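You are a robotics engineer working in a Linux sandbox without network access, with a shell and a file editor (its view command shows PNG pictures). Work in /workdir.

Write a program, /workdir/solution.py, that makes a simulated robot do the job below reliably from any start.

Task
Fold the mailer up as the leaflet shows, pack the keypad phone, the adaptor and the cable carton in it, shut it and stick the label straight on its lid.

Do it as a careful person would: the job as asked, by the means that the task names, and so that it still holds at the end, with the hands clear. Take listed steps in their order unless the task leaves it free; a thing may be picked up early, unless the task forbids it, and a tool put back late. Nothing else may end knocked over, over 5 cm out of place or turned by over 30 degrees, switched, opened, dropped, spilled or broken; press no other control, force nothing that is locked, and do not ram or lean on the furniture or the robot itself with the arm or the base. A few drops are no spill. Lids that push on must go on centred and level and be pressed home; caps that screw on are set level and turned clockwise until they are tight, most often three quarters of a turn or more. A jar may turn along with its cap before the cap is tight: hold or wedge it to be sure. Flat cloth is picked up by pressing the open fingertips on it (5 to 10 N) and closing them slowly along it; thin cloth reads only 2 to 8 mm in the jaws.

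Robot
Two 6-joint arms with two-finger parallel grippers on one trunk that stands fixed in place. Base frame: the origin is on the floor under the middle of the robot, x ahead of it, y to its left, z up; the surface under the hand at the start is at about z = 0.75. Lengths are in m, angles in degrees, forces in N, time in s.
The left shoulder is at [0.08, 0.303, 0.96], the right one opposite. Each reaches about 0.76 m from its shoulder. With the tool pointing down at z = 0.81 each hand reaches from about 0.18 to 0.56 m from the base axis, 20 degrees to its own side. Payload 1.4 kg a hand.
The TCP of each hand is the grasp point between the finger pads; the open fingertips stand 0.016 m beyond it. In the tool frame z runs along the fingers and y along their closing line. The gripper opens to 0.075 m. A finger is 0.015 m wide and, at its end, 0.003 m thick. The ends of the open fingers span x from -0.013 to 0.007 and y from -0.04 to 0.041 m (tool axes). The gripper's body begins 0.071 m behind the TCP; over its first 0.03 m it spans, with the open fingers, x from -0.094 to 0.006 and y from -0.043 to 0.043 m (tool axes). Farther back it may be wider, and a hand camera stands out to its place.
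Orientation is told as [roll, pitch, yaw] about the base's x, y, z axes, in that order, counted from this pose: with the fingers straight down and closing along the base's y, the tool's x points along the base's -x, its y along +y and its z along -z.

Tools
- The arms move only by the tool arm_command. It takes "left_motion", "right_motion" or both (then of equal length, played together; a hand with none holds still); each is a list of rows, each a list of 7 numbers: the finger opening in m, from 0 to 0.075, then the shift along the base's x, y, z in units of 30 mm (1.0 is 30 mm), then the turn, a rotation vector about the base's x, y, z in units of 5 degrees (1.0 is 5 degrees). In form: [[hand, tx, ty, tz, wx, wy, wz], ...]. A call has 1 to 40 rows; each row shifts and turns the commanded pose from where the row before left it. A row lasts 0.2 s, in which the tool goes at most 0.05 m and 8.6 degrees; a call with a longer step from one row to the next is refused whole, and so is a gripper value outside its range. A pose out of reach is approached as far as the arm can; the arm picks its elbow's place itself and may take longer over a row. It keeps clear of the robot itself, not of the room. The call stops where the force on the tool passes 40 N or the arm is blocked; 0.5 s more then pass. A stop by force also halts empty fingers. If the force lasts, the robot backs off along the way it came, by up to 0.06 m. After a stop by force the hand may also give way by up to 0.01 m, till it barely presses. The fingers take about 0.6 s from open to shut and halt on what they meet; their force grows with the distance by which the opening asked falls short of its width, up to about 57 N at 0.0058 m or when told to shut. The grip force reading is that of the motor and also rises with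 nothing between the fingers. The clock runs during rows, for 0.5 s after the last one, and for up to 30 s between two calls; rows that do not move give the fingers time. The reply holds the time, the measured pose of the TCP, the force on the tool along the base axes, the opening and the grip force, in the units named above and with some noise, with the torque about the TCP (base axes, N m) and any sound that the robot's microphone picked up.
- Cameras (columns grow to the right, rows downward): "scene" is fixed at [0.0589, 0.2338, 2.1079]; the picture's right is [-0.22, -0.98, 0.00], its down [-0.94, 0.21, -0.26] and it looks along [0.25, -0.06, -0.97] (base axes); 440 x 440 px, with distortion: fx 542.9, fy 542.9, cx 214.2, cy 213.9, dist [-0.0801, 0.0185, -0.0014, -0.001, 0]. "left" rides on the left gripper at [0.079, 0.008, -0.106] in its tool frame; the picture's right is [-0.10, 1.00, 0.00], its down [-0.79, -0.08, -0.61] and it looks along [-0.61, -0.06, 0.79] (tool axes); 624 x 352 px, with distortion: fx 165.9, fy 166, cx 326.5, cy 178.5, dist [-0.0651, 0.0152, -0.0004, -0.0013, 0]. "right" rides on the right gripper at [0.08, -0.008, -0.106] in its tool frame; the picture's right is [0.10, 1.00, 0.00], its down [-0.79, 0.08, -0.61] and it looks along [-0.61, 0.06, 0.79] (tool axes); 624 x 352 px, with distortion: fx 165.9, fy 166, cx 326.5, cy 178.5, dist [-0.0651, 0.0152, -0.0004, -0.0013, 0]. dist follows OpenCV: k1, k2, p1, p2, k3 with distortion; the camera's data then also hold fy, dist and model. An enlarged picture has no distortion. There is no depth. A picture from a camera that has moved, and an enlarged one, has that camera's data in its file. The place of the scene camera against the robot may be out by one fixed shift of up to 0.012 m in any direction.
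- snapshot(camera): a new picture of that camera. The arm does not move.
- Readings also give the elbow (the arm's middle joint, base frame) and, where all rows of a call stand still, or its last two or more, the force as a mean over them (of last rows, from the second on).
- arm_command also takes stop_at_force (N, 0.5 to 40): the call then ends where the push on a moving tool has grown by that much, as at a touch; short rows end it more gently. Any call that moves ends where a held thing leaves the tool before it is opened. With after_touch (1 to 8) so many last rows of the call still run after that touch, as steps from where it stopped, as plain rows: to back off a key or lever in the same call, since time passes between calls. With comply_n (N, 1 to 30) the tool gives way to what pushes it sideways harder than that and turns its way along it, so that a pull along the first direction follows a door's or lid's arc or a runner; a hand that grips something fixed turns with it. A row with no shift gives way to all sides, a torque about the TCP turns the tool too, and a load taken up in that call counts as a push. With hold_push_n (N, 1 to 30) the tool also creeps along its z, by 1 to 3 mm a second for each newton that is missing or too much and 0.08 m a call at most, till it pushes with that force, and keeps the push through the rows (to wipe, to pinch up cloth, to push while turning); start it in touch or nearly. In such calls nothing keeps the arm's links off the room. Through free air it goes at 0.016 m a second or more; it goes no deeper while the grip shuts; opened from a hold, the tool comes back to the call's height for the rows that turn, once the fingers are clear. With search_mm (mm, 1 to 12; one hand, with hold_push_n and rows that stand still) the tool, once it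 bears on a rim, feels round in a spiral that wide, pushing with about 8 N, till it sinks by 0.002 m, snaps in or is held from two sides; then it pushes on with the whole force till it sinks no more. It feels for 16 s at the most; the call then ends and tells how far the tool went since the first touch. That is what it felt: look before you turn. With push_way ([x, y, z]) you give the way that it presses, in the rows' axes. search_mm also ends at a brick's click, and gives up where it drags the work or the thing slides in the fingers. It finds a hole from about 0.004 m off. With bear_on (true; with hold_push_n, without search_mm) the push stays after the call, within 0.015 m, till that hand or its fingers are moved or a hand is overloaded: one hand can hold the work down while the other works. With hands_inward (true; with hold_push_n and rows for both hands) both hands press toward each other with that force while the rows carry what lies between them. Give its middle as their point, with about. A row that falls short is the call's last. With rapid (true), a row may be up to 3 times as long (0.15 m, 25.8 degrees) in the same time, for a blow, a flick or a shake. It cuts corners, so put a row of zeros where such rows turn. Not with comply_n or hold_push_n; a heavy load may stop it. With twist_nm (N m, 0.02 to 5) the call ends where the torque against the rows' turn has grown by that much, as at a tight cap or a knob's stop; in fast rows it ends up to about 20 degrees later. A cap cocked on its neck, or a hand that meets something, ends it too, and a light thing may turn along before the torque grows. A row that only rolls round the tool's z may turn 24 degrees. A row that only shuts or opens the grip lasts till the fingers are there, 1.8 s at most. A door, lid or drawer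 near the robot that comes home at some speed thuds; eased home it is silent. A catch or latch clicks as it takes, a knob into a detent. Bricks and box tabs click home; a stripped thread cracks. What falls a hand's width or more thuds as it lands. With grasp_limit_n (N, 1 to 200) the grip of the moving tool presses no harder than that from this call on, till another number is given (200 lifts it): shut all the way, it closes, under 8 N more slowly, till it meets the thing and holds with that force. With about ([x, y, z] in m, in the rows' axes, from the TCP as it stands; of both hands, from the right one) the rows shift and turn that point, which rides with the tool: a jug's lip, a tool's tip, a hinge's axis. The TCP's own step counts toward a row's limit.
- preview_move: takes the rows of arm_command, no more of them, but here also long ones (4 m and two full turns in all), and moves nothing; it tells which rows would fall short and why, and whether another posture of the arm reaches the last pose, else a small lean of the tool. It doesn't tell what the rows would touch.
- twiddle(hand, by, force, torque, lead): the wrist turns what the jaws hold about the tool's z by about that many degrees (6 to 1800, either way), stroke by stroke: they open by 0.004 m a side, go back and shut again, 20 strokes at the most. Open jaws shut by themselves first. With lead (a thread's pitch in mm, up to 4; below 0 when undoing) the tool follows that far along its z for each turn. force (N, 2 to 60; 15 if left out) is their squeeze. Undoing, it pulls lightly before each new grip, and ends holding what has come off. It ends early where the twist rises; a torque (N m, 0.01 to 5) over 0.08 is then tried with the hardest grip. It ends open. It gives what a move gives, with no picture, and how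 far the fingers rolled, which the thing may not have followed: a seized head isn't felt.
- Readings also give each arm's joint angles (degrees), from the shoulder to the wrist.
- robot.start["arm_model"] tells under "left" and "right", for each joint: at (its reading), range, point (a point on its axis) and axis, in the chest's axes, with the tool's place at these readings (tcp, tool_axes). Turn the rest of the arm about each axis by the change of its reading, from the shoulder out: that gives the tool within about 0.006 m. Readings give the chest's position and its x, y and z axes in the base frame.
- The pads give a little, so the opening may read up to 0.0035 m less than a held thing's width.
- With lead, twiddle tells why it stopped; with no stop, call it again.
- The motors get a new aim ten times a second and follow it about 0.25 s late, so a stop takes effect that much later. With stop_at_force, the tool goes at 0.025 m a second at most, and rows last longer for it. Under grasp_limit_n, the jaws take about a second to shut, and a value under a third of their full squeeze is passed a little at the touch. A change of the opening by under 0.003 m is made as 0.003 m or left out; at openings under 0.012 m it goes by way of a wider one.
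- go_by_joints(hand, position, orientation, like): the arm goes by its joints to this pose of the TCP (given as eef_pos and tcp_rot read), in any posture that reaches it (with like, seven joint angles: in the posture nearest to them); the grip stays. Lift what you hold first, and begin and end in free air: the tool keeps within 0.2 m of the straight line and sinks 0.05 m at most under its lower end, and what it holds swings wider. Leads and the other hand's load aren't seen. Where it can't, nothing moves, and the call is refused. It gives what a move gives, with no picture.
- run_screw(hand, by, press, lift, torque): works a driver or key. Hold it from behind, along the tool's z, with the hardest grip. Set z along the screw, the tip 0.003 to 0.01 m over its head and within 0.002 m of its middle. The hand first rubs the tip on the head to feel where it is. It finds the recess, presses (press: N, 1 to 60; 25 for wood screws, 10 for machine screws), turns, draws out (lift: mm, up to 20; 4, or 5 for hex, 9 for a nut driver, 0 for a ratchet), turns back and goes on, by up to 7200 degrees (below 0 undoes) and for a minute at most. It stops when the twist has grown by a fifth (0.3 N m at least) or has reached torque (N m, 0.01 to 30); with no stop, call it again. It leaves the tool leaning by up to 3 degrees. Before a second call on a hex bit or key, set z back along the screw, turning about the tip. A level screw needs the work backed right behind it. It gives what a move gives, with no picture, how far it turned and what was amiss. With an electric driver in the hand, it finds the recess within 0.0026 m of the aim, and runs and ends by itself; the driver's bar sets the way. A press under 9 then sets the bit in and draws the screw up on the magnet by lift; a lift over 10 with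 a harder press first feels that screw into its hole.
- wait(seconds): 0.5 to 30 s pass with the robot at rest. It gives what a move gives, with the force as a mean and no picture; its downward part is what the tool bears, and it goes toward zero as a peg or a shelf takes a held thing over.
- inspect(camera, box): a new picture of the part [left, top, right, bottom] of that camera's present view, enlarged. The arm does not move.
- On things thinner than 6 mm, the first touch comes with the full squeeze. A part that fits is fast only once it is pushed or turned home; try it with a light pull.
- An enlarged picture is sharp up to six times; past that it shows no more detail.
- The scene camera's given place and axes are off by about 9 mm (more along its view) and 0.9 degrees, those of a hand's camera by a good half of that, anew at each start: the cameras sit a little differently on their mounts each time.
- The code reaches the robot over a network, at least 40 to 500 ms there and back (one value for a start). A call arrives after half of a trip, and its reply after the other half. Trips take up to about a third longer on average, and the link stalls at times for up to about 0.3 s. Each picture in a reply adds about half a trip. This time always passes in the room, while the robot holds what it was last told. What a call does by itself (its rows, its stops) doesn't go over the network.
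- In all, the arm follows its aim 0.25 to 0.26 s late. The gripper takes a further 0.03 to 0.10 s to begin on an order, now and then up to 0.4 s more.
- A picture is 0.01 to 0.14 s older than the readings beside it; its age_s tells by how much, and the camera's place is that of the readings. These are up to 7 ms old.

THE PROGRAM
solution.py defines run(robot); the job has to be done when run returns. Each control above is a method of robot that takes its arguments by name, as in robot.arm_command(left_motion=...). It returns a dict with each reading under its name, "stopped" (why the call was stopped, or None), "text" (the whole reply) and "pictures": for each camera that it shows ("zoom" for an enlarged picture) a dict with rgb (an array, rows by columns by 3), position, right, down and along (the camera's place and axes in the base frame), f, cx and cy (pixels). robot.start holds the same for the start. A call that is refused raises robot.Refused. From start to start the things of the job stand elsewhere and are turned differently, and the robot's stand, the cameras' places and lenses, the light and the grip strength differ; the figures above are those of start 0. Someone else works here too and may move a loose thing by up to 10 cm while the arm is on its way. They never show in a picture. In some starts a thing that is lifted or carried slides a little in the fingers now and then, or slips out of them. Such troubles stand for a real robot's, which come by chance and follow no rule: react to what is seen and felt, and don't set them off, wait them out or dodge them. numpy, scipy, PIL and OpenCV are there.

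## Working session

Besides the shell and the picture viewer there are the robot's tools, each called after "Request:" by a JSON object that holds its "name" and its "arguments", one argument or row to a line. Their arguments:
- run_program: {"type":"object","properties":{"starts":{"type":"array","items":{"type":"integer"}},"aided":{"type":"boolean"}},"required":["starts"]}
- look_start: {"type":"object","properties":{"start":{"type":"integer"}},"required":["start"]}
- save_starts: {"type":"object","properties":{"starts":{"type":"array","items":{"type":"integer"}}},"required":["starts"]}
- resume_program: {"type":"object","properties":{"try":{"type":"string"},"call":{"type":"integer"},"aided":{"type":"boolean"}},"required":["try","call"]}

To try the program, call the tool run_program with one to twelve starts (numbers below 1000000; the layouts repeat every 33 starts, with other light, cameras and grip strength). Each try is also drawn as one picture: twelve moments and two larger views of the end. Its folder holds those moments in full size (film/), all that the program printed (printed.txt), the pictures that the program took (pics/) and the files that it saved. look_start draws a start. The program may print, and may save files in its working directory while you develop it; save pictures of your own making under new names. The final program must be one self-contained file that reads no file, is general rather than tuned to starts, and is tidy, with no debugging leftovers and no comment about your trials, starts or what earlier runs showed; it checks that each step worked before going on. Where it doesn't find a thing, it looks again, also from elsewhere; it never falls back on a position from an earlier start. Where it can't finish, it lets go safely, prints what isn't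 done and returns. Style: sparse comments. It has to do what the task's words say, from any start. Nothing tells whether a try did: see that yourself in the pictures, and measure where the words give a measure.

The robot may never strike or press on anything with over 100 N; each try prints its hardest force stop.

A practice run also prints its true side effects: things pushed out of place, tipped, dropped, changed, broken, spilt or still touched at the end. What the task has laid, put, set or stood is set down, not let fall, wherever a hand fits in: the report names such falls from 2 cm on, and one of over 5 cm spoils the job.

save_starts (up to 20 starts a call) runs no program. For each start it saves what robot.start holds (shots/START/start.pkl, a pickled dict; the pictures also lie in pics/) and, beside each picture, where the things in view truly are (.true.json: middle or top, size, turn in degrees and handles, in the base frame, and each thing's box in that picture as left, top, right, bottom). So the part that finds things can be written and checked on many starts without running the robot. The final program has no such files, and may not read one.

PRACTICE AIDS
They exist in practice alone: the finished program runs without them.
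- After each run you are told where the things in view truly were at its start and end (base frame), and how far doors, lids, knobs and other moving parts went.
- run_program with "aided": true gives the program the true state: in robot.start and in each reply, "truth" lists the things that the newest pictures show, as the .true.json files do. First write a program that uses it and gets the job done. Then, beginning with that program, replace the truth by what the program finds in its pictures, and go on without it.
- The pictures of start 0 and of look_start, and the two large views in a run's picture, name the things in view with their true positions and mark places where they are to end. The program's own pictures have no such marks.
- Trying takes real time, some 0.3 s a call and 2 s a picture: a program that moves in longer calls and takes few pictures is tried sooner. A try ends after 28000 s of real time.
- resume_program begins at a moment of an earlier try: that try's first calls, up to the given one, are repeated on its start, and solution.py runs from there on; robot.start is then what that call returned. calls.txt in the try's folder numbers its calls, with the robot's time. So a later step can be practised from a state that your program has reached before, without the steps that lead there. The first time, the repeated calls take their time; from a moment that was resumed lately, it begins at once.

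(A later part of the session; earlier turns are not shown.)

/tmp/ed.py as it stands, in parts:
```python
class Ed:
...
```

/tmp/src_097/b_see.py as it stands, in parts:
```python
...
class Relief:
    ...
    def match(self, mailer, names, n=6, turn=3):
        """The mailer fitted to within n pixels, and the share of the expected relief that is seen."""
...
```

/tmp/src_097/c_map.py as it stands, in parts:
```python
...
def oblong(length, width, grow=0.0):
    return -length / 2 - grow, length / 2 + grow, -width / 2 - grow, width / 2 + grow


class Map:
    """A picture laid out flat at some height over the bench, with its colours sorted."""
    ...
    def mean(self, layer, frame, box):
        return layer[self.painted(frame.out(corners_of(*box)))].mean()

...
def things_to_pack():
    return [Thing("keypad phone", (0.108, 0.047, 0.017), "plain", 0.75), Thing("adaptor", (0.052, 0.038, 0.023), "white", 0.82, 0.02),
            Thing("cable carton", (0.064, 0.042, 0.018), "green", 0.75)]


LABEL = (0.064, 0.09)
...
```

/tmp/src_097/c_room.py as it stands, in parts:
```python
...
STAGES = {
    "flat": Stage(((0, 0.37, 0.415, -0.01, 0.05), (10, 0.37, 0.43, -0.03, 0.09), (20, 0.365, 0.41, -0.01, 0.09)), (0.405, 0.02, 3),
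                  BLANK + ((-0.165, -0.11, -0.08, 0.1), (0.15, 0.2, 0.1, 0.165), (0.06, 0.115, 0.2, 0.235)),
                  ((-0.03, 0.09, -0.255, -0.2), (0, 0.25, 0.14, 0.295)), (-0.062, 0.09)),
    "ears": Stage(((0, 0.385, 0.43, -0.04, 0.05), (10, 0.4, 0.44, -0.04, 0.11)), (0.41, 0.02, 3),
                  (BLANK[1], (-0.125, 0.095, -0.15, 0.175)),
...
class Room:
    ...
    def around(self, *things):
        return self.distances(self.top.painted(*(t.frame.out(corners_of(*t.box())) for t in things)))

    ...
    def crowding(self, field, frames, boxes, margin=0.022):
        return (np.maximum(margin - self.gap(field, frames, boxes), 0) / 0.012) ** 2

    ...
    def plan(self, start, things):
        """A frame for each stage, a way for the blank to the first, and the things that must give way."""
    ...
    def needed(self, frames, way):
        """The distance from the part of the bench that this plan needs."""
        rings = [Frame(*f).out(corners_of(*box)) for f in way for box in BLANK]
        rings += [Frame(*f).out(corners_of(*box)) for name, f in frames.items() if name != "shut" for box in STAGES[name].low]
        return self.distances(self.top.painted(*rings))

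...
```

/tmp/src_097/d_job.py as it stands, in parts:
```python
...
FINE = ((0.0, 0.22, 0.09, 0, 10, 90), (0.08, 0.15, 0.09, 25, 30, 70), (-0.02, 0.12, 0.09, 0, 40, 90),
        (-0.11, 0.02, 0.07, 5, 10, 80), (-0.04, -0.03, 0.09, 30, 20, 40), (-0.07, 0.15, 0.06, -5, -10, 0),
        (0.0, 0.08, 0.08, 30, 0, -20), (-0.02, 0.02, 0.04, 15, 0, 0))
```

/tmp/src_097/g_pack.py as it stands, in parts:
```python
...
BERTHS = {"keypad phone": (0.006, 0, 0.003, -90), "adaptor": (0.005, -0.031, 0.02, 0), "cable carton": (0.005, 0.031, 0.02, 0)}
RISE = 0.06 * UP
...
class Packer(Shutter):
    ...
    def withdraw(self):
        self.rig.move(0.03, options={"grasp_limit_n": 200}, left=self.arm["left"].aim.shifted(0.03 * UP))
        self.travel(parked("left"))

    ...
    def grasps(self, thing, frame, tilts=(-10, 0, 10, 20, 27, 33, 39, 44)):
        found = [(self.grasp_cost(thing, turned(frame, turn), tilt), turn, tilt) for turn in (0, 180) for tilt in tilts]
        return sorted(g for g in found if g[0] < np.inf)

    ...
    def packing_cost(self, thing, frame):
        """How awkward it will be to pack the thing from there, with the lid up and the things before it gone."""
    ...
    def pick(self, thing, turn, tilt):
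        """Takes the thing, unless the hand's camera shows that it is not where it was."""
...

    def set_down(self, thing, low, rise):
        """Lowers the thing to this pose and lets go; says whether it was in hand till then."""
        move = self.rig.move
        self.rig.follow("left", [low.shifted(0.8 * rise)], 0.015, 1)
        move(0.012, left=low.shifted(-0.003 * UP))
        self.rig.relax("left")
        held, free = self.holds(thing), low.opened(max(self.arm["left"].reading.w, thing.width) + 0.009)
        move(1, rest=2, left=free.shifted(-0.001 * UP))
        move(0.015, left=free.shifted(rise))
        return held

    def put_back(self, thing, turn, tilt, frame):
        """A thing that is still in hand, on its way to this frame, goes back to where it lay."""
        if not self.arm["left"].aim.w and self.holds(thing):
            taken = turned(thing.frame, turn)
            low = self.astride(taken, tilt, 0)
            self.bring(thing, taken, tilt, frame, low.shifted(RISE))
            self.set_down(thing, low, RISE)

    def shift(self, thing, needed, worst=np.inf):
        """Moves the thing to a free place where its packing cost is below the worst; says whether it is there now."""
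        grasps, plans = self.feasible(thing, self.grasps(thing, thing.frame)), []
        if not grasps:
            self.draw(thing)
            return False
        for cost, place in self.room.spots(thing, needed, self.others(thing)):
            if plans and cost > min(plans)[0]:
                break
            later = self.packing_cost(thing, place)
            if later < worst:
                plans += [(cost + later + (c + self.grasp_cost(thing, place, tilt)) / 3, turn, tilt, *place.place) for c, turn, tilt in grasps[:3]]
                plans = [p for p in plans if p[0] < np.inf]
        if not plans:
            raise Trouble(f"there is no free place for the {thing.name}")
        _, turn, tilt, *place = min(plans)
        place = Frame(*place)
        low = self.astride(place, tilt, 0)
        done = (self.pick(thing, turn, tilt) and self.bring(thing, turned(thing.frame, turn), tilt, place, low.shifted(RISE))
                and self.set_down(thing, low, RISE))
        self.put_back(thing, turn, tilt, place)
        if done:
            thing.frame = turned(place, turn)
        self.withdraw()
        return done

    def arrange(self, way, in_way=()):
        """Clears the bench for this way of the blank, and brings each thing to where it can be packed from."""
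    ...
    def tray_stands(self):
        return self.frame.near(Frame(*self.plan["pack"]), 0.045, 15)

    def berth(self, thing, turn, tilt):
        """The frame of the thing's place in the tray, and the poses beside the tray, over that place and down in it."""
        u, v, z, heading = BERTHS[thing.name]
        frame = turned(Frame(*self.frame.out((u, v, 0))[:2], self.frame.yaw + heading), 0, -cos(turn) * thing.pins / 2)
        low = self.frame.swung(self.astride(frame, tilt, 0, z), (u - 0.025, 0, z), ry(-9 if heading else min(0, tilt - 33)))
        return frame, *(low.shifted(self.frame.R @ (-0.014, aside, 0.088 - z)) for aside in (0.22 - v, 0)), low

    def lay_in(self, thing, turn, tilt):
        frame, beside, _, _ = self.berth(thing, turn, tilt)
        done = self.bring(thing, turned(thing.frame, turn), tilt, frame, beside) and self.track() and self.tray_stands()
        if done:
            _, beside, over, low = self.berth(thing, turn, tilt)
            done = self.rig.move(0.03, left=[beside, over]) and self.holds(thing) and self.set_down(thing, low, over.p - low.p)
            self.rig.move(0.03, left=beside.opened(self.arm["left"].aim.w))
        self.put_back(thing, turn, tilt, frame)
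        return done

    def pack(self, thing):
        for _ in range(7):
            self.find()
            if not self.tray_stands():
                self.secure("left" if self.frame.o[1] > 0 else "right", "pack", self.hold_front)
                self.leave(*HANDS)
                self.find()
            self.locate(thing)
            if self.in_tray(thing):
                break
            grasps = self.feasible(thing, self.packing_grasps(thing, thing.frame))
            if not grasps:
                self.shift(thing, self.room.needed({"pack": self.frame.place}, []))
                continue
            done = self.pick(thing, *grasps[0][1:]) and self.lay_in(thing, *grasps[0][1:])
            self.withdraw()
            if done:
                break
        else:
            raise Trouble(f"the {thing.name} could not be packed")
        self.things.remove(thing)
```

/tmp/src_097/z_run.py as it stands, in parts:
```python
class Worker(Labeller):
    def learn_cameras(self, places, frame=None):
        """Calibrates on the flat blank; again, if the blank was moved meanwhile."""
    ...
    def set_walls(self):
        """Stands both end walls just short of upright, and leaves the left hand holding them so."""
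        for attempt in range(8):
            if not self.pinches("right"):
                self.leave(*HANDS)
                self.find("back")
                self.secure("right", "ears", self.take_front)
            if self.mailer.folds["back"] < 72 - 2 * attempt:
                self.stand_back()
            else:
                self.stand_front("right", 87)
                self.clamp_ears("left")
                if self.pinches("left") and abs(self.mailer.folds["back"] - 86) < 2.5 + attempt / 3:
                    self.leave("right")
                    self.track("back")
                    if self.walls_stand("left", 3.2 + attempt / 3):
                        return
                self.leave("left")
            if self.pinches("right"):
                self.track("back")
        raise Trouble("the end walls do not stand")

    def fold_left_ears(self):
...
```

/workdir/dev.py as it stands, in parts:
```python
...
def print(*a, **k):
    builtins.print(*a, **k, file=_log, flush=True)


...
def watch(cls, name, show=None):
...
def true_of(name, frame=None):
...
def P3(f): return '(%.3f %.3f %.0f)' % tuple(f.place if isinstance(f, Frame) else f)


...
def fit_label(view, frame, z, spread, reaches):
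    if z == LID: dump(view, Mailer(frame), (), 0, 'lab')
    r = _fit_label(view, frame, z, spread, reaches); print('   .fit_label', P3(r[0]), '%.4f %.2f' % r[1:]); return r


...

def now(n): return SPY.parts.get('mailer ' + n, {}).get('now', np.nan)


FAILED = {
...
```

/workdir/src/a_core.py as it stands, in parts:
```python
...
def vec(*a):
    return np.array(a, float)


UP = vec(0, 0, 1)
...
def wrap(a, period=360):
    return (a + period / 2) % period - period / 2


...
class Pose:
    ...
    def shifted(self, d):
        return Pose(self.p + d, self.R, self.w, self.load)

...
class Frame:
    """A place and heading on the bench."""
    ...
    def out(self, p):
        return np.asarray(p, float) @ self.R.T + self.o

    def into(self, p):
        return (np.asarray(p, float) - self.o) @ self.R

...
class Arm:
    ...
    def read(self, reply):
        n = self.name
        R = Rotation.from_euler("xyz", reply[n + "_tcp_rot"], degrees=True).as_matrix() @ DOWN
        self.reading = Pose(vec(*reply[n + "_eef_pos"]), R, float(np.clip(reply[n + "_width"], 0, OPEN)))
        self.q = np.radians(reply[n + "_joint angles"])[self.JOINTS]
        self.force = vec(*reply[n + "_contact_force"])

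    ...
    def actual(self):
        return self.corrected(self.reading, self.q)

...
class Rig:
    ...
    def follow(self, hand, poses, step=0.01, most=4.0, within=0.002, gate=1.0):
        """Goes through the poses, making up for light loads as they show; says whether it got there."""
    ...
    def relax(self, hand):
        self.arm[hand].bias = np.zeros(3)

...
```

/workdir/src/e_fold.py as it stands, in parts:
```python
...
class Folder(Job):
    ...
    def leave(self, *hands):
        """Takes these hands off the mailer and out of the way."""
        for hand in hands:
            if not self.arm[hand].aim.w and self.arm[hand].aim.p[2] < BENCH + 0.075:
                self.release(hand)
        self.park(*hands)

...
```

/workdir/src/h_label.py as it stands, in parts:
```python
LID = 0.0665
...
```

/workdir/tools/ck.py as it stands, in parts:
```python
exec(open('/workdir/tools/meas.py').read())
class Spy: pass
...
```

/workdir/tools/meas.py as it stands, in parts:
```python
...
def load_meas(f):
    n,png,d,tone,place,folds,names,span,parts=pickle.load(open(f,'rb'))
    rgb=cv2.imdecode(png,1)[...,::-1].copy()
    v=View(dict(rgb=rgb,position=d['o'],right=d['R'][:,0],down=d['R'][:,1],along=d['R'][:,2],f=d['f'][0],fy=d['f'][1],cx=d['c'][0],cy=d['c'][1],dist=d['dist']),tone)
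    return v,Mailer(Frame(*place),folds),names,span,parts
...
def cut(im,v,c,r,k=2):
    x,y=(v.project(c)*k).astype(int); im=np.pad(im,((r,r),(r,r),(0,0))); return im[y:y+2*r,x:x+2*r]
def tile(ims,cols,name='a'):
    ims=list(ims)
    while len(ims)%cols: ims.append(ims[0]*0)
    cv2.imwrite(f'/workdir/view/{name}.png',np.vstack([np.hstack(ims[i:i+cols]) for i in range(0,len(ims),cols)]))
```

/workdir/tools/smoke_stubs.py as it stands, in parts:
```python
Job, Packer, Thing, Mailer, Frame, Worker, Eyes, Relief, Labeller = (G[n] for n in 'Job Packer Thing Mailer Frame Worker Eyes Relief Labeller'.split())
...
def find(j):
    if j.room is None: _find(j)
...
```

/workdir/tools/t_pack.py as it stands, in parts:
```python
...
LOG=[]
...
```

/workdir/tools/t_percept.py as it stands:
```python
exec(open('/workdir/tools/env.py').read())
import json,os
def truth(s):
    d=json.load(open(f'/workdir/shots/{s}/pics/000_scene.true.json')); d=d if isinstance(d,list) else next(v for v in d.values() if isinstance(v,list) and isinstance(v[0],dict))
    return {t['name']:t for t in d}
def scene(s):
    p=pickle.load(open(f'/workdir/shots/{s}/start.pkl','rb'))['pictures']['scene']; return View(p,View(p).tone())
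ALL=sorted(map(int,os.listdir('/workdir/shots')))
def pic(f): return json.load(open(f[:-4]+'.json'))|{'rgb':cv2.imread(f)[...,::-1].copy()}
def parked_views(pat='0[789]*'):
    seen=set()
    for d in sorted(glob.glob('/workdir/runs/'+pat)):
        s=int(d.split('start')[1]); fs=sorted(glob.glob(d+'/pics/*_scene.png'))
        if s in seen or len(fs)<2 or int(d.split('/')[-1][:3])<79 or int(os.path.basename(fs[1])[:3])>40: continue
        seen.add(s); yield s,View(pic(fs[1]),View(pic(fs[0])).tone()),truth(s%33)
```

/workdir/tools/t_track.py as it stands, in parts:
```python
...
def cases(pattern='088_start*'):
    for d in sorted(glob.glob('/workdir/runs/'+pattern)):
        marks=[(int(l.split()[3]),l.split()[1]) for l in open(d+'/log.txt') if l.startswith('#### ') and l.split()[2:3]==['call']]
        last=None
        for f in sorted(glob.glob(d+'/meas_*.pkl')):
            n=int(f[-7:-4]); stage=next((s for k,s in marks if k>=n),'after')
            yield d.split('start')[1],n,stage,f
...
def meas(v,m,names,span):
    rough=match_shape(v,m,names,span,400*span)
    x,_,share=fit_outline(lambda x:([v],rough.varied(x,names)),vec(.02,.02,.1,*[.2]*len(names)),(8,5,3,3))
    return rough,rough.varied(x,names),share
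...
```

```bash
cd /workdir && cat tools/t_pack.py; cat tools/smoke.py | head -60; grep -n "adaptor" runs/097_start118/log.txt | cut -c1-170 | head -40
```

```text
exec(open('/workdir/tools/t_percept.py').read())
cv2.setNumThreads(1)
class R:
    def __init__(s,n): s.start=pickle.load(open(f'/workdir/shots/{n}/start.pkl','rb'))
def move(self,step=0,turn=0,rest=0,options=None,resumes=2,**paths):
    for h,p in paths.items():
        a=self.arm[h]
        for x in (p if isinstance(p,(list,tuple)) else [p]):
            for s in (.5,1): a.q,_=a.inverse(a.aim.towards(x,s),a.q)
            a.aim=x; a.reading=a.corrected(x,a.q,-1)
    return True
Rig.move=move; Rig.previews=lambda *a:True; Rig.follow=lambda s,h,p,*a,**k:s.move(**{h:p})
Eyes.__init__=lambda *a:None; Eyes.look=lambda *a:None; Thing.in_place=lambda *a:True
Packer.holds=lambda *a:True; Packer.locate=lambda *a:None; Job.track=lambda *a,**k:True
_tr=Packer.travel
def travel(self,*t,cloud=hand_cloud(OPEN)):
    if not self.mailer.folds['back']: return self.rig.move(left=list(t))
    ways=[]; mv=Rig.move; a=self.arm['left']; q=a.q; p0=a.aim
    Rig.move=lambda s,*x,**k:(ways.append(k['left']),mv(s,*x,**k))[1]
    _tr(self,*t,cloud=cloud); Rig.move=mv; g=1
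    for x,y in zip([p0]+ways[0],ways[0]):
        for s in (.33,.67,1):
            p=x.towards(y,s); q,_=a.inverse(p,q); g=min(g,self.mailer.distance(cloud@p.R.T+p.p),self.mailer.distance(a.links(q))-.038)
    if g<.014: LOG.append('g%.0f'%(g*1000))
    return True
Packer.travel=travel
_pk=Packer.pick
def pk(self,t,turn,tilt):
    if self.mailer.folds['back']: LOG.append('%s%.0f'%(t.name[0],self.grasp_cost(t,turned(t.frame,turn),tilt)))
    return _pk(self,t,turn,tilt)
Packer.pick=pk
LOG=[]
for nm in ('draw','shift'):
    def w(self,t,*a,f=getattr(Packer,nm),nm=nm):
        p=t.frame.place; r=f(self,t,*a); LOG.append('%s:%s(%.2f %.2f>%.2f %.2f)'%(nm,t.name[:3],*p[:2],*t.frame.place[:2])) if nm=='draw' or r else 0; return r
    setattr(Packer,nm,w)
seen=set(); only=list(map(int,sys.argv[2:]))
for k,(s,v,T) in enumerate(parked_views()):
    if s%33 in seen: continue
    seen.add(s%33)
    if (only and s%33 not in only) or (not only and len(seen)%2!=int(sys.argv[1])): continue
    j=Worker(R(s%33)); F=lambda n:Frame(*T[n]['centre'][:2],wrap(T[n]['yaw']+90))
    if not all(n in T for n in ('mailer','label',*(t.name for t in j.things))): print(s,'unseen'); continue
    j.mailer=Mailer(F('mailer')); j.label=F('label'); j.park(*HANDS)
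    for t in j.things:
        sc,t.frame=t.search(v,F(t.name).o,.06,t.colour,[])
    j.room=Room(v,j.mailer,j.things,j.label); LOG.clear(); t0=time.time()
    try:
        j.make_room(); LOG.append('|')
        j.mailer=Mailer(Frame(*j.plan['flat']))
        j.arrange([]); LOG.append('|')
        j.mailer=Mailer(Frame(*j.plan['pack']),{'front':89,'back':89}|{f'{h} {n}':a for h in HANDS for n,a in (('outer',90),('top',81),('inner',99),('front ear',90),('back ear',90))})
        for t in list(j.things): j.pack(t)
    except Trouble as e: LOG.append('TROUBLE %s'%e)
    print(s%33,j.plan['pack'],*LOG,'%.0fs'%(time.time()-t0),flush=True)
"""Runs solution.py (dev build) against a kinematic fake robot: catches Python errors only."""
import sys, os, pickle, copy, time, builtins
import numpy as np
from scipy.spatial.transform import Rotation as Rot
os.makedirs('/tmp/smoke', exist_ok=True); os.chdir('/tmp/smoke')
G = {'__name__': 'solution'}
exec(compile(open('/workdir/solution.py').read(), 'solution.py', 'exec'), G)
RUN = '/workdir/runs/' + (sys.argv[1] if len(sys.argv) > 1 else '087_start131'); N = int(RUN.split('start')[1]) % 33
START = pickle.load(open('/workdir/shots/%d/start.pkl' % N, 'rb'))
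import json, glob, cv2
def load(f): return json.load(open(f[:-4] + '.json')) | {'rgb': cv2.imread(f)[..., ::-1].copy()}
START['pictures']['scene'] = load(sorted(glob.glob(RUN + '/pics/*_scene.png'))[1])
class Fake:
    class Refused(Exception): pass
    def __init__(s):
        s.start = dict(START); s.t = 0.0
        s.truth = json.load(open(glob.glob('/workdir/shots/%d/pics/*scene.true.json' % N)[0]))
        s.truth = s.truth if isinstance(s.truth, list) else list(s.truth.values())[0]
        s.start['truth'] = s.truth
        s.arm = {h: G['Arm'](h, START) for h in G['HANDS']}
        s.pose = {h: copy.deepcopy(a.reading) for h, a in s.arm.items()}; s.first = dict(s.pose); s.rows = 0; s.calls = 0; s.pics = 0
    def reply(s, **k):
        r = dict(clock=s.t, stopped=None, text='clock: 0\nheard: click, click' if s.clicking else 'clock: 0', pictures={}, truth=s.truth)
        for h, a in s.arm.items():
            p = s.pose[h]; a.q, miss = a.inverse(p, a.q)
            r[h + '_eef_pos'] = p.p.tolist(); r[h + '_tcp_rot'] = Rot.from_matrix(p.R @ G['DOWN']).as_euler('xyz', degrees=True).tolist()
            r[h + '_width'] = max(p.w, s.width); q = np.zeros(7); q[a.JOINTS] = np.degrees(a.q); r[h + '_joint angles'] = q.tolist()
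            r[h + '_contact_force'] = [0, 0, 0]; r[h + '_grasp_force'] = 20.0; r[h + '_torque'] = [0, 0, 0]
        return r | k
    clicking = False; width = 0.003
    def arm_command(s, **k):
        s.calls += 1; n = set()
        s.clicking = k.get('grasp_limit_n') == 8
        for h in s.arm:
            rows = k.get(h + '_motion')
            if rows is None: continue
            json.dumps(rows, allow_nan=False); assert 1 <= len(rows) <= 40; n.add(len(rows))
            for w, *d in rows:
                d = np.array(d); assert 0 <= w <= .075 and np.linalg.norm(d[:3]) * .03 <= .05 and np.linalg.norm(d[3:]) * 5 <= 8.6
                p = s.pose[h]; s.pose[h] = G['Pose'](p.p + .03 * d[:3], G['expm'](np.radians(5 * d[3:])) @ p.R, w)
                s.arm[h].q, _ = s.arm[h].inverse(s.pose[h], s.arm[h].q)
        assert len(n) == 1; s.rows += max(n); s.t += .2 * max(n) + .8
        return s.reply()
    def preview_move(s, **k): return dict(text='ok', stopped=None)
    def wait(s, seconds): s.t += seconds; return s.reply()
    def pic(s, camera):
        p = dict(START['pictures'][camera])
        if camera in s.arm:
            a, b = s.first[camera], s.pose[camera]; T = b.R @ a.R.T
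            p['position'] = b.p + T @ (np.array(p['position']) - a.p)
            for k in ('right', 'down', 'along'): p[k] = T @ np.array(p[k])
        return p
    def snapshot(s, camera): s.pics += 1; s.t += .5; return s.reply(pictures={camera: s.pic(camera)})
    def inspect(s, camera, box):
        s.pics += 1; s.t += .5; p = s.pic(camera); l, t, r, b = box; H, W = p['rgb'].shape[:2]
        assert 0 <= l < r <= W and 0 <= t < b <= H, box
        k = max(H, W) / max(r - l, b - t)
        p['rgb'] = cv2.resize(p['rgb'][t:b, l:r], None, fx=k, fy=k); p['f'] *= k; p['fy'] = p.get('fy', p['f'] / k) * k
        p['cx'] = (p['cx'] - l + .5) * k - .5; p['cy'] = (p['cy'] - t + .5) * k - .5
        return s.reply(pictures={'zoom': p})
10:   .search adaptor white 0.92 (0.597 0.186 104) [ 9  2 11] 4 t0
70:   .search adaptor white 0.92 (0.596 0.186 104) [ 9  1 11] 4 t0
82:   .search adaptor white 0.92 (0.570 0.154 106) [10  0 11] 2 t0
96:   .pick True adaptor (180, 27) w38
106:   .set_down True adaptor [404 -88  11] 102 t0
134:   .search adaptor white 0.91 (0.640 0.206 186) [11 -2 11] -4 t0
546:   .search adaptor white 0.90 (0.635 0.206 188) [ 5 -2 11] -6 t0
567:   .pick False adaptor (180, 27) w62
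574:   .search adaptor white 0.92 (0.633 0.209 202) [ 4 -1 11] -2 t0
588:   .pick True adaptor (180, 33) w37
605:   .set_down True adaptor [245 150  11] -165 t0
612:   .search adaptor white 0.93 (0.636 0.209 202) [ 4  0 11] -1 t0
628:   .pick True adaptor (180, 33) w37
640:   .set_down True adaptor [  4 -31  31] 179 t0
645:   .pack adaptor [  4 -31  31] 179 t0
```

```bash
cd /workdir && cat > /tmp/e2.py <<'EOF'
exec(open('/workdir/tools/ed.py').read())
r=Ed('src/g_pack.py')
r('''    def draw(self, thing):''','''    def plan_tray(self):
        """Moves the place for packing to the right, if that brings the things out from behind the lid."""
        planned, stage, room = self.plan["pack"], STAGES["pack"], self.room
        frames = np.array([planned] + [(planned[0], y, 0) for y in (0.04, 0.02, 0, -0.02) if y < planned[1]])
        cost = room.crowding(np.minimum(room.low, room.around(*self.things)), frames, stage.low) + room.crowding(room.tall, frames, stage.tall)
        for k, frame in enumerate(frames):
            self.plan["pack"] = frame
            cost[k] += 2 * (k > 0) + 0.3 * k + sum(min(self.packing_cost(thing, thing.frame), 30) for thing in self.things)
        self.plan["pack"] = frames[cost.argmin()]

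    def draw(self, thing):''')
r=Ed('src/z_run.py')
r('''        self.arrange([])
        self.learn_cameras(FINE)''','''        self.arrange([])
        self.plan_tray()
        self.learn_cameras(FINE)''')
r=Ed('tools/t_pack.py')
r('''j.arrange([]); LOG.append('|')''','''j.arrange([]); p0=j.plan['pack']; j.plan_tray(); LOG.append('| %s'%('' if (p0==j.plan['pack']).all() else 'MOVED from %s'%p0))''')
EOF
python /tmp/e2.py && ./build.sh && (timeout 500 python tools/t_pack.py 0 > /tmp/p0.txt 2>&1 & timeout 500 python tools/t_pack.py 1 > /tmp/p1.txt 2>&1; wait; cat /tmp/p0.txt /tmp/p1.txt | sed 's/shift:[^)]*)//g' | cut -c1-200)
```

```text
4 [0.4  0.06 5.  ]    |   |  k1 a1 c1 20s
9 [0.4  0.06 5.  ]   | |  k0 a0 c0 9s
17 [0.405 0.07  5.   ]  | |  k0 a0 c0 8s
20 [0.415 0.05  0.   ]  | |  k0 a0 c0 9s
26 [0.4  0.06 5.  ]    | |  k0 a0 c0 43s
32 [0.4  0.06 5.  ] draw:cab(0.59 0.36>0.56 0.36) | |  k0 a2 c0 10s
0 [0.39 0.08 5.  ] | |  k0 a0 c0 15s
1 [0.4  0.06 5.  ]   |  |  k0 a0 c0 21s
13 [0.4  0.06 5.  ]   | |  k0 a0 c0 15s
7 [0.405 0.03  5.   ]  | |  k0 a0 c0 11s
14 [0.39 0.06 5.  ]  | |  k0 a0 c0 10s
6 [0.405 0.    0.   ] | |  k0 a0 c0 7s
18 [ 0.405 -0.02   0.   ]    |  | MOVED from [0.405 0.06  5.   ] k0 a0 c0 49s
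24 [0.4  0.02 5.  ]  draw:ada(0.67 0.33>0.61 0.33) | |  k0 a0 c0 8s
27 [0.4  0.06 5.  ]  | |  k4 a0 c1 42s
30 [0.395 0.01  0.   ]  draw:cab(0.56 0.15>0.56 0.18)  | |  k0 a0 c0 12s
2 [ 0.405 -0.02   0.   ]   draw:cab(0.75 0.08>0.57 0.08)  | | MOVED from [0.405 0.06  5.   ] k0 a0 c0 68s
5 [0.4  0.08 5.  ]   draw:key(0.22 0.31>0.25 0.31)  |  |  k0 a0 c0 22s
10 [0.405 0.    0.   ]    | | MOVED from [0.405 0.06  5.   ] k0 a0 c0 48s
19 [0.405 0.02  0.   ]  draw:ada(0.59 0.19>0.56 0.16)   |  | MOVED from [0.405 0.08  5.   ] k0 a0 c0 86s
21 [0.4 0.  0. ]    |  | MOVED from [0.4  0.06 5.  ] k0 a1 c0 112s
28 [0.39 0.05 0.  ]  | |  k0 a0 c1 8s
22 [ 0.41 -0.03  0.  ] draw:cab(0.68 0.13>0.56 0.34) | |  k0 a0 c1 11s
11 [0.4  0.06 5.  ]  | |  k0 a0 c0 9s
12 [0.4  0.02 0.  ]   draw:cab(0.63 0.24>0.54 0.21) | | MOVED from [0.4  0.06 5.  ] k0 a0 c0 8s
3 [ 0.385 -0.02   0.   ] draw:ada(0.72 0.20>0.66 0.20) | | MOVED from [0.385 0.01  0.   ] k1 a1 c1 7s
8 [ 0.41 -0.02  0.  ]  draw:cab(0.72 0.14>0.60 0.17)  | | MOVED from [0.41 0.02 0.  ] k0 a2 c0 8s
15 [0.39 0.06 5.  ]  | |  k0 a0 c0 7s
16 [0.41 0.01 0.  ] draw:ada(0.68 0.19>0.59 0.31) | |  k0 a0 c0 9s
23 [0.4  0.08 5.  ]   | |  k0 a0 c0 12s
25 [0.4  0.06 5.  ]   | |  k1 g13 a0 c0 27s
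29 [0.4  0.07 5.  ]   | |  k0 a0 c0 7s
31 [0.41 0.02 5.  ]   |  |  k0 a0 c0 11s
```

```bash
cd /workdir && cat tools/meas.py | head -40; grep -n "class Relief" -A30 src/b_see.py; grep -n "class View" -A50 src/b_see.py
```

```text
exec(open('/workdir/tools/env.py').read())
def load_meas(f):
    n,png,d,tone,place,folds,names,span,parts=pickle.load(open(f,'rb'))
    rgb=cv2.imdecode(png,1)[...,::-1].copy()
    v=View(dict(rgb=rgb,position=d['o'],right=d['R'][:,0],down=d['R'][:,1],along=d['R'][:,2],f=d['f'][0],fy=d['f'][1],cx=d['c'][0],cy=d['c'][1],dist=d['dist']),tone)
    return v,Mailer(Frame(*place),folds),names,span,parts
def draw(v,m,k=2,col=(0,255,255),crop=None):
    im=cv2.resize(v.rgb[...,::-1],None,fx=k,fy=k,interpolation=cv2.INTER_CUBIC)
    if m is not None:
        for P in m.polygons().values(): cv2.polylines(im,[np.round(((v.project(P)+.5)*k-.5)*8).astype(np.int32)],True,col,1,cv2.LINE_AA,3)
    return im
def cut(im,v,c,r,k=2):
    x,y=(v.project(c)*k).astype(int); im=np.pad(im,((r,r),(r,r),(0,0))); return im[y:y+2*r,x:x+2*r]
def tile(ims,cols,name='a'):
    ims=list(ims)
    while len(ims)%cols: ims.append(ims[0]*0)
    cv2.imwrite(f'/workdir/view/{name}.png',np.vstack([np.hstack(ims[i:i+cols]) for i in range(0,len(ims),cols)]))
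263:class Relief:
264-    """The fine changes of hue and light in a picture, to be matched against the faces of the folded mailer."""
265-
266-    def __init__(self, view, edge):
267-        self.view, light = view, view.log[..., 1]
268-        self.card = np.maximum(card_colour(view.hue), -ramp(light, -0.75, -0.35))
269-        beyond = view.project(corners_of(edge - 0.3, edge, -0.6, 0.6) + BENCH * UP)
270-        cv2.fillPoly(self.card, [beyond.astype(np.int32)], 0)
271-        self.warm = cv2.erode(ramp(view.hue[..., 1] - view.hue[..., 0], 0.26, 0.44), np.ones((7, 7), np.uint8))[..., None]
272-        changes = detail(np.dstack([(view.hue[..., 0] - 0.4 * view.hue[..., 1]) / 0.04, view.log[..., 1] / 0.15]))
273-        grain = ramp(cv2.GaussianBlur(abs(light - cv2.GaussianBlur(light, (0, 0), 1.2)), (0, 0), 1), 0, 0.08)
274-        self.seen = detail(np.dstack([cv2.GaussianBlur(np.clip(changes, -1, 1) * self.warm, (0, 0), 1), 2 * grain]))
275-
276-    def pixels(self, mailer, span):
277-        return int(span * self.view.f[0] / ((mailer.frame.o - self.view.o) @ self.view.R[:, 2]))
278-
279-    def guesses(self, mailer, names, span):
280-        """The mailer where it was, and where its colour and its relief put it within this span."""
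281-        return mailer, self.cover(mailer, names, span), self.match(mailer, (), self.pixels(mailer, span), 6 + 100 * span)[0]
282-
283-    def cover(self, mailer, names, span):
284-        """Searches for the silhouette that covers most card and least bench."""
285-        def halved(image):
286-            return cv2.resize(image.astype(np.float32), None, fx=0.5, fy=0.5, interpolation=cv2.INTER_AREA)
287-
288-        def scored(trial):
289-            score, shift = peak(cv2.matchTemplate(card, halved(trial.silhouette(view)), cv2.TM_CCORR) - strayed)
290-            return score - 0.6 * sum(abs(trial.folds[name] - mailer.folds[name]) for name in names), 2 * shift
291-
292-        view, n = self.view, self.pixels(mailer, span) // 2
293-        card = np.pad(halved(self.card), n)
3:class View:
4-    """A picture and the camera that took it; less the camera's tone, white has no hue and the bench no light."""
5-
6-    WOOD = vec(-0.26, 0.54, 0)
7-
8-    def __init__(self, picture, tone=(0, 0, 0)):
9-        self.rgb = np.asarray(picture["rgb"])
10-        self.o = vec(*picture["position"])
11-        axes = np.column_stack([picture[k] for k in ("right", "down", "along")])
12-        self.R = Rotation.from_matrix(axes).as_matrix()
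13-        self.f = vec(picture["f"], picture.get("fy", picture["f"]))
14-        self.c = vec(picture["cx"], picture["cy"])
15-        self.dist = np.zeros(5) if picture.get("dist") is None else vec(*picture["dist"])
16-        self.size = vec(*self.rgb.shape[1::-1])
17-        self.log = np.log(cv2.GaussianBlur(self.rgb.astype(np.float32), (0, 0), 0.8) + 6)
18-        self.hue = cv2.GaussianBlur(self.log[..., [1, 0]] - self.log[..., [0, 2]], (0, 0), 1.0) - np.float32(tone[:2])
19-        self.log -= np.float32(tone[2])
20-
21-    def tone(self):
22-        """The camera's tone, from the bench: the warmest of the common colours before the robot."""
23-        grid = np.dstack([*np.mgrid[0.3:0.7:0.005, -0.4:0.4:0.005], np.full((80, 160), BENCH)])
24-        px = self.project(grid)
25-        use = self.shows(px) & ((grid - self.o) @ self.R[:, 2] > 0.05)
26-        colours = np.dstack([self.sample(self.hue, px), self.sample(self.log, px)[..., 1]])[use]
27-        colours = colours[(colours[:, 1] - colours[:, 0] > 0.35) & (colours[:, 2] > 3.5)]
28-        pale = colours[:, 0] - 0.4 * colours[:, 1]
29-        return np.median(colours[abs(pale - np.percentile(pale, 15)) < 0.05], 0) - self.WOOD
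30-
31-    def moved(self, x, pivot):
32-        view, turn = copy.copy(self), expm(x[3:])
33-        view.o, view.R = pivot + turn @ (self.o - pivot) + x[:3], turn @ self.R
34-        return view
35-
36-    def project(self, P):
37-        Q = (P - self.o) @ self.R
38-        n = np.clip(Q[..., :2] / np.maximum(Q[..., 2:], 1e-3), -4, 4)
39-        x, y = n[..., 0], n[..., 1]
40-        k1, k2, p1, p2, _ = self.dist
41-        r = x * x + y * y
42-        s = 1 + k1 * r + k2 * r * r
43-        return np.stack([x * s + 2 * p1 * x * y + p2 * (r + 2 * x * x),
44-                         y * s + p1 * (r + 2 * y * y) + 2 * p2 * x * y], -1) * self.f + self.c
45-
46-    def rays(self, px):
47-        n = ((np.asarray(px, float) - self.c) / self.f).reshape(-1, 1, 2)
48-        n = cv2.undistortPoints(n, np.eye(3), self.dist)[:, 0]
49-        return np.c_[n, np.ones(len(n))] @ self.R.T
50-
51-    def lift(self, px, z):
52-        d = self.rays(px)
53-        return self.o + d * (z - self.o[2]) / d[:, 2:]
```

```bash
cd /workdir && cat tools/env.py && cat > tools/t_berth.py <<'EOF'
exec(open('/workdir/tools/meas.py').read())
import glob,re,os
ims=[];rows=[]
T={t.name:t for t in things_to_pack()}
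def share(v,f,t):
    u,w,z,h=BERTHS[t.name]
    top=Map(v,f.o,0.1,0.002,z+t.height)
    return top.mean(getattr(top,t.colour),Frame(*f.out((u,w,0))[:2],f.yaw+h),oblong(t.length,t.width,-0.006)), top.mean(top.cold,Frame(*f.out((u,w,0))[:2],f.yaw+h),oblong(t.length,t.width,-0.006))
for d in sorted(glob.glob('/workdir/runs/09[567]_start*')):
    if not os.path.exists(d+'/log.txt'): continue
    L=open(d+'/log.txt').read().split('\n'); ms=sorted(int(f[-7:-4]) for f in glob.glob(d+'/meas_*.pkl'))
    n=0; out=[]
    for k,l in enumerate(L):
        m=re.match(r'(\d+) ',l)
        if m: n=int(m[1])
        m=re.match(r'   \.pack (keypad phone|adaptor|cable carton)',l)
        if m:
            t=T[m[1]]; a=[x for x in ms if x>n][0]; b=[x for x in ms if x<n][-1]
            va,ma,*_=load_meas(d+'/meas_%03d.pkl'%a); vb,mb,*_=load_meas(d+'/meas_%03d.pkl'%b)
            out.append('%s %.2f/%.2f>%.2f/%.2f'%(t.name[0],*share(vb,mb.frame,t),*share(va,ma.frame,t)))
            if t.name[0]=='c': ims.append(cut(draw(va,None,2),va,ma.frame.o,110))
    if out: print(d[-12:],*out)
tile(ims[:24],6,'berth')
EOF
python tools/t_berth.py
```

```text
import sys,pickle,time,glob; sys.path.insert(0,'/workdir/tools')
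exec(''.join(open(f).read() for f in sorted(glob.glob('/workdir/src/*.py'))))
np.set_printoptions(precision=3,suppress=True,linewidth=200)
START=pickle.load(open('/workdir/shots/22/start.pkl','rb'))
095_start115 k 0.00/0.00>0.93/0.97 a 0.00/1.00>0.85/1.00 c 0.00/0.93>1.00/1.00
095_start117 k 0.00/0.00>0.99/0.99 a 0.98/0.98>0.97/0.98 c 0.00/0.95>1.00/1.00
095_start122 k 0.00/0.00>0.93/0.95 a 0.23/1.00>0.90/1.00 c 0.00/0.96>1.00/1.00
095_start124 k 0.00/0.00>0.96/0.98 a 0.94/0.96>1.00/1.00 c 0.00/0.90>1.00/1.00
095_start126 k 0.00/0.00>0.92/0.94 a 0.85/0.89>1.00/1.00 c 0.00/0.80>0.96/0.98
095_start128 k 0.00/0.00>0.96/0.97 a 0.48/0.96>0.87/0.94 c 0.00/0.87>0.78/1.00
095_start129 k 0.00/0.00>0.94/1.00 a 0.97/1.00>0.81/1.00 c 0.00/0.93>1.00/1.00
095_start130 k 0.00/0.00>0.94/0.98 a 0.04/1.00>0.89/1.00 c 0.00/0.98>1.00/1.00
/095_start17 k 0.00/0.00>0.93/0.97 a 0.08/1.00>0.89/0.99 c 0.00/0.96>1.00/1.00
s/095_start2 k 0.00/0.00>0.95/0.97 a 0.19/0.97>0.96/1.00 c 0.00/0.83>0.98/1.00
s/095_start4 k 0.00/0.00>0.98/0.99 a 0.84/0.96>1.00/1.00 c 0.00/0.90>0.36/1.00
096_start138 k 0.00/0.00>0.98/0.98 a 0.85/1.00>0.89/0.99 c 0.00/0.90>0.87/1.00
096_start141 k 0.00/0.00>0.95/0.99 a 0.83/1.00>0.85/1.00 c 0.00/0.75>1.00/1.00
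096_start143 k 0.00/0.00>0.93/0.97 a 0.13/0.86>0.99/0.99 c 0.00/0.63>1.00/1.00
096_start145 k 0.00/0.00>0.95/0.97 a 0.36/1.00>1.00/1.00 c 0.00/0.94>1.00/1.00
096_start146 k 0.00/0.00>0.97/0.98 a 0.58/0.93>0.87/0.95 c 0.00/0.89>1.00/1.00
096_start151 k 0.00/0.00>0.91/0.92 a 0.24/0.90>1.00/1.00 c 0.00/0.64>1.00/1.00
096_start152 k 0.00/0.00>0.98/1.00 a 0.94/1.00>0.92/1.00 c 0.00/0.92>0.23/1.00
096_start153 k 0.00/0.00>0.99/1.00 a 1.00/1.00>1.00/1.00
096_start160 k 0.00/0.00>0.97/0.97 a 1.00/1.00>1.00/1.00 c 0.00/0.92>1.00/1.00
s/096_start4 k 0.00/0.00>0.98/0.98 a 0.86/0.99>1.00/1.00 c 0.00/0.90>0.40/1.00
097_start100 k 0.00/0.00>0.96/0.97 a 0.50/0.98>0.99/1.00 c 0.00/0.92>0.99/1.00
097_start104 k 0.00/0.00>0.96/0.98 a 0.97/1.00>0.94/0.97 c 0.00/0.91>1.00/1.00
097_start109 k 0.00/0.00>0.91/0.91 a 0.90/1.00>1.00/1.00 c 0.00/0.90>0.35/1.00
097_start113 k 0.00/0.00>0.98/0.98 a 0.93/1.00>0.89/0.98 c 0.00/0.90>1.00/1.00
097_start118 k 0.00/0.00>0.97/0.98 a 0.79/0.86>1.00/1.00 c 0.00/0.93>0.86/1.00
097_start123 k 0.00/0.00>0.93/0.96 a 0.24/0.99>0.95/1.00 c 0.00/0.93>1.00/1.00
097_start124 k 0.00/0.00>0.95/0.96 a 0.96/0.99>1.00/1.00 c 0.00/0.89>1.00/1.00
097_start132 k 0.00/0.00>0.92/0.95 a 0.18/0.53>0.80/0.85 c 0.00/0.52>1.00/1.00
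097_start134 k 0.00/0.00>0.86/0.86 a 0.96/1.00>0.94/1.00 c 0.00/0.92>0.00/1.00
097_start143 k 0.00/0.00>0.93/0.97 a 0.11/0.92>0.97/0.99 c 0.00/0.71>1.00/1.00
097_start153 k 0.00/0.00>0.99/1.00 a 0.98/1.00>1.00/1.00 c 0.00/0.93>1.00/1.00
```

View /workdir/view/berth.png

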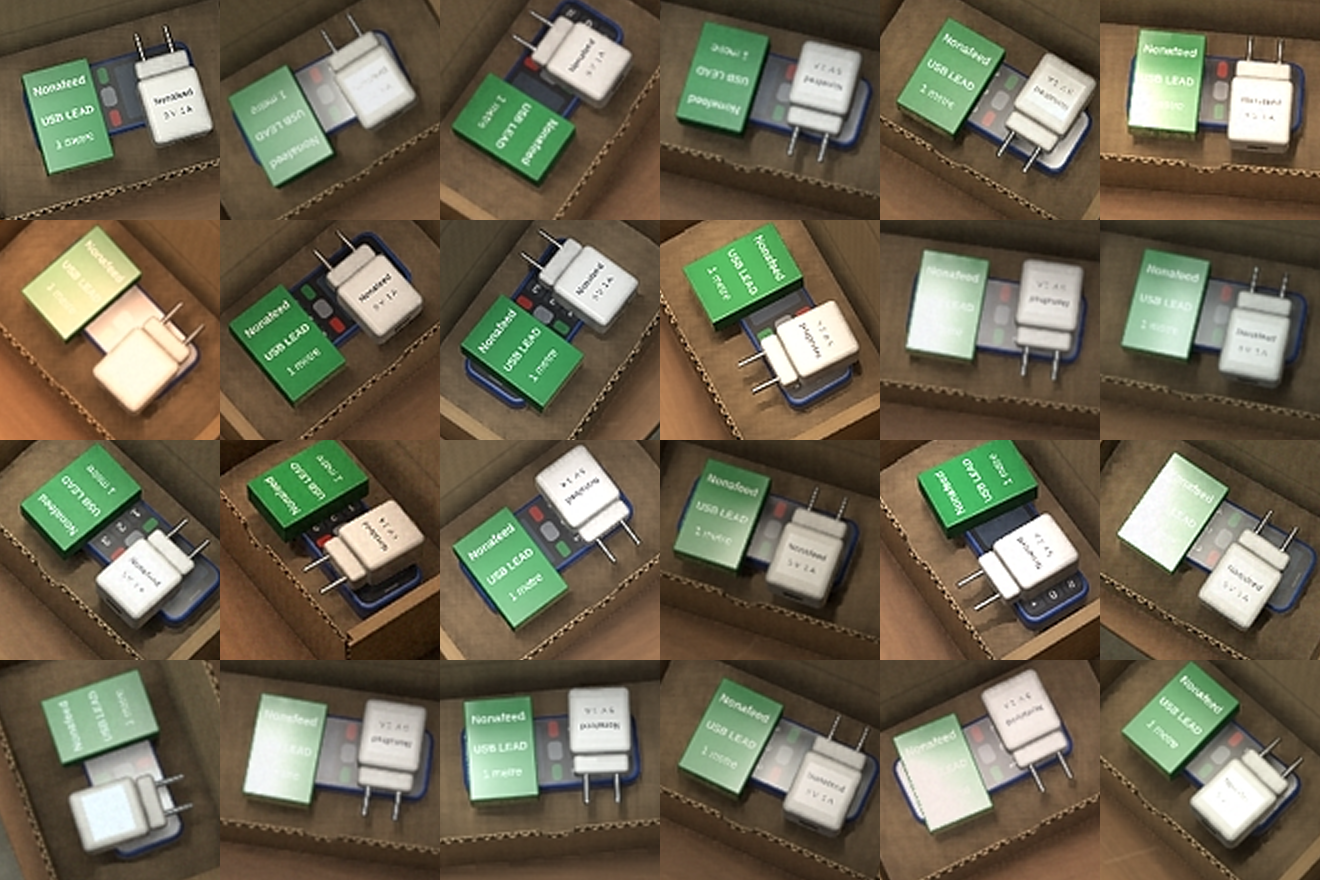

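```bash
cd /workdir && cat > /tmp/e3.py <<'EOF'
exec(open('/workdir/tools/ed.py').read())
r=Ed('src/g_pack.py')
r('''    def set_down(self, thing, low, rise):
        """Lowers the thing to this pose and lets go; says whether it was in hand till then."""
        move = self.rig.move
        self.rig.follow("left", [low.shifted(0.8 * rise)], 0.015, 1)
        move(0.012, left=low.shifted(-0.003 * UP))
        self.rig.relax("left")
''','''    def set_down(self, thing, low, rise, within=0.02):
        """Lowers the thing to this pose and lets go, unless it lands too high; says whether it got there in hand."""
        move = self.rig.move
        self.rig.follow("left", [low.shifted(0.8 * rise)], 0.015, 1)
        move(0.012, left=low.shifted(-0.003 * UP))
        self.rig.relax("left")
        if self.arm["left"].actual.p[2] > low.p[2] + within:
            move(0.015, left=low.shifted(rise))
            return False
''')
r('''            self.set_down(thing, low, RISE)

    def shift''','''            self.set_down(thing, low, RISE, np.inf)

    def shift''')
r('''    def lay_in(self''','''    def at_berth(self, thing):
        """Whether the last picture shows the thing's place in the tray filled."""
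        top = Map(self.relief.view, self.frame.o, 0.1, 0.002, BERTHS[thing.name][2] + thing.height)
        return top.mean(top.cold, self.berth(thing, 90, 0)[0], oblong(thing.length, thing.width, -0.006)) > 0.4

    def lay_in(self''')
r('''        for _ in range(7):
            self.find()
            if not self.tray_stands():''','''        for _ in range(7):
            if not self.tray_stands():''')
r('''            if not grasps:
                self.shift(thing, self.room.needed({"pack": self.frame.place}, []))
                continue
            done = self.pick(thing, *grasps[0][1:]) and self.lay_in(thing, *grasps[0][1:])
            self.withdraw()
            if done:
                break
''','''            laid = grasps and self.pick(thing, *grasps[0][1:]) and self.lay_in(thing, *grasps[0][1:])
            if grasps:
                self.withdraw()
            else:
                self.shift(thing, self.room.needed({"pack": self.frame.place}, []))
            self.find()
            if laid and self.at_berth(thing):
                break
''')
r=Ed('src/z_run.py')
r('''        self.leave("left")
        for thing in list(self.things):
            self.pack(thing)
        self.find()
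''','''        self.leave("left")
        self.find()
        for thing in list(self.things):
            self.pack(thing)
''')
r=Ed('dev.py')
r('''

def now(n)''','''watch(Packer, 'at_berth', lambda j, r, t: [r, t.name])
watch(Packer, 'plan_tray', lambda j, r: [P3(j.plan['pack'])])
_lid_views = Labeller.lid_views
TRIED = []


def _views(self, near):
    if not TRIED:
        TRIED.append(1)
        for view in _lid_views(self, near):
            frame, _, share = fit_label(view, near, LID, vec(0.015, 0.015, 1e-4, 1e-4, 1e-4, 0.15), (24, 14, 8, 4, 3))
            top = Map(view, frame.o, 0.06, 0.002, LID)
            print('   .lidview %.2f %.2f' % (share, top.mean(top.plain - top.dark, frame, oblong(*LABEL))), np.round(self.frame.into(frame.o) * 1000), '%.1f' % wrap(frame.yaw - self.frame.yaw), true_of('label', 'box'))
    yield from _lid_views(self, near)


Labeller.lid_views = _views


def now(n)''')
EOF
python /tmp/e3.py && ./build.sh && sed -n 60,200p tools/smoke.py; cat tools/smoke_stubs.py
```

```text
        return s.reply(pictures={'zoom': p})
def force(owner, name, result, run=True):
    f = owner[name] if isinstance(owner, dict) else getattr(owner, name)
    def g(*a, **k):
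        try: r = f(*a, **k) if run else None
        except G['Trouble']: r = None
        return result(r, *a, **k)
    owner.__setitem__(name, g) if isinstance(owner, dict) else setattr(owner, name, g)
exec(open('/workdir/tools/smoke_stubs.py').read())
robot = Fake(); t0 = time.time()
G['run'](robot)
print('calls', robot.calls, 'rows', robot.rows, 'pics', robot.pics, 'sim t %.0f' % robot.t, 'real %.0f' % (time.time() - t0))
if os.path.exists('log.txt'): os.system('grep -E -A12 "#### (FAIL|extra)" log.txt; grep "^#### " log.txt')
Job, Packer, Thing, Mailer, Frame, Worker, Eyes, Relief, Labeller = (G[n] for n in 'Job Packer Thing Mailer Frame Worker Eyes Relief Labeller'.split())
if 'FAILED' in G: G['FAILED'].clear()
def measured(r, j, names, span, variants=({},)):
    folds = j.mailer.folds | variants[0]
    if 50 < folds['back'] < 84 and folds['left back ear']: folds['back'] += 3
    return .9, Mailer(j.frame, folds), r[2]
force(Job, 'measure', measured)
force(Relief, 'fold', lambda r, s, m, name, *a: m.folds[name])
force(Eyes, 'calibrate', lambda r, e, s, t, m: (m, np.zeros(3)), run=False)
_find = Job.find_blank
def find(j):
    if j.room is None: _find(j)
Job.find_blank = find
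def dragged(r, j, frames):
    if r: j.mailer.frame = frames[-1]
    return r
force(Job, 'drag', dragged)
force(Thing, 'in_place', lambda r, *a: True)
force(Packer, 'holds', lambda r, *a: True)
force(Thing, 'search', lambda r, t, *a: (.9, t.frame) if t.frame else r)
_n = [0]
def seen_label(r, j, near):
    _n[0] += 1
    return Frame(*near.o[:2], near.yaw + (3 if _n[0] == 1 else 0))
force(Labeller, 'see_label', seen_label)
_fit = G['fit_label']
G['fit_label'] = lambda view, frame, z, spread, reaches: _fit(view, frame, z, spread, reaches) if len(reaches) == 3 or z < .07 else (frame, z, 1.0)
Fake.width = .0055
force(Worker, 'raise_side', lambda r, *a: True)
```

```bash
cd /workdir && cat > /tmp/e4.py <<'EOF'
exec(open('/workdir/tools/ed.py').read())
r=Ed('src/g_pack.py')
r('''        top = Map(self.relief.view, self.frame.o, 0.1, 0.002, BERTHS[thing.name][2] + thing.height)
        return top.mean(top.cold, self.berth(thing, 90, 0)[0], oblong(thing.length, thing.width, -0.006)) > 0.4
''','''        u, v, z, heading = BERTHS[thing.name]
        top, place = Map(self.relief.view, self.frame.o, 0.1, 0.002, z + thing.height), self.frame.out((u, v, 0))
        return top.mean(top.cold, Frame(*place[:2], self.frame.yaw + heading), oblong(thing.length, thing.width, -0.006)) > 0.4
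''')
EOF
python /tmp/e4.py && echo "force(Packer, 'at_berth', lambda r, *a: True)" >> tools/smoke_stubs.py && ./build.sh && python tools/smoke.py 2>&1 | tail -20; grep -E "lidview|plan_tray|at_berth" /tmp/smoke/log.txt
```

```text
#### survey call 21 t=32 real 2
#### make_room call 36 t=53 real 5
#### place_blank call 103 t=141 real 8
#### fold_ends call 178 t=273 real 18
#### fold_left_ears call 211 t=334 real 23
#### fold_right_ears call 258 t=414 real 30
#### fold_left_side call 297 t=474 real 32
#### fold_right_side call 332 t=533 real 34
#### pack_all call 440 t=684 real 47
#### fold_flaps call 511 t=806 real 53
#### shut call 533 t=839 real 59
#### stick_label call 622 t=1010 real 63
all steps
calls 521 rows 2759 pics 83 sim t 1010 real 63
   .plan_tray (0.400 0.060 5)
   .at_berth False keypad phone
   .at_berth False adaptor
   .at_berth False cable carton
   .lidview 0.00 0.00 [ 1. -1.  0.] -1.0 -
   .lidview 0.00 0.19 [ 1. -1.  0.] -1.0 -
```

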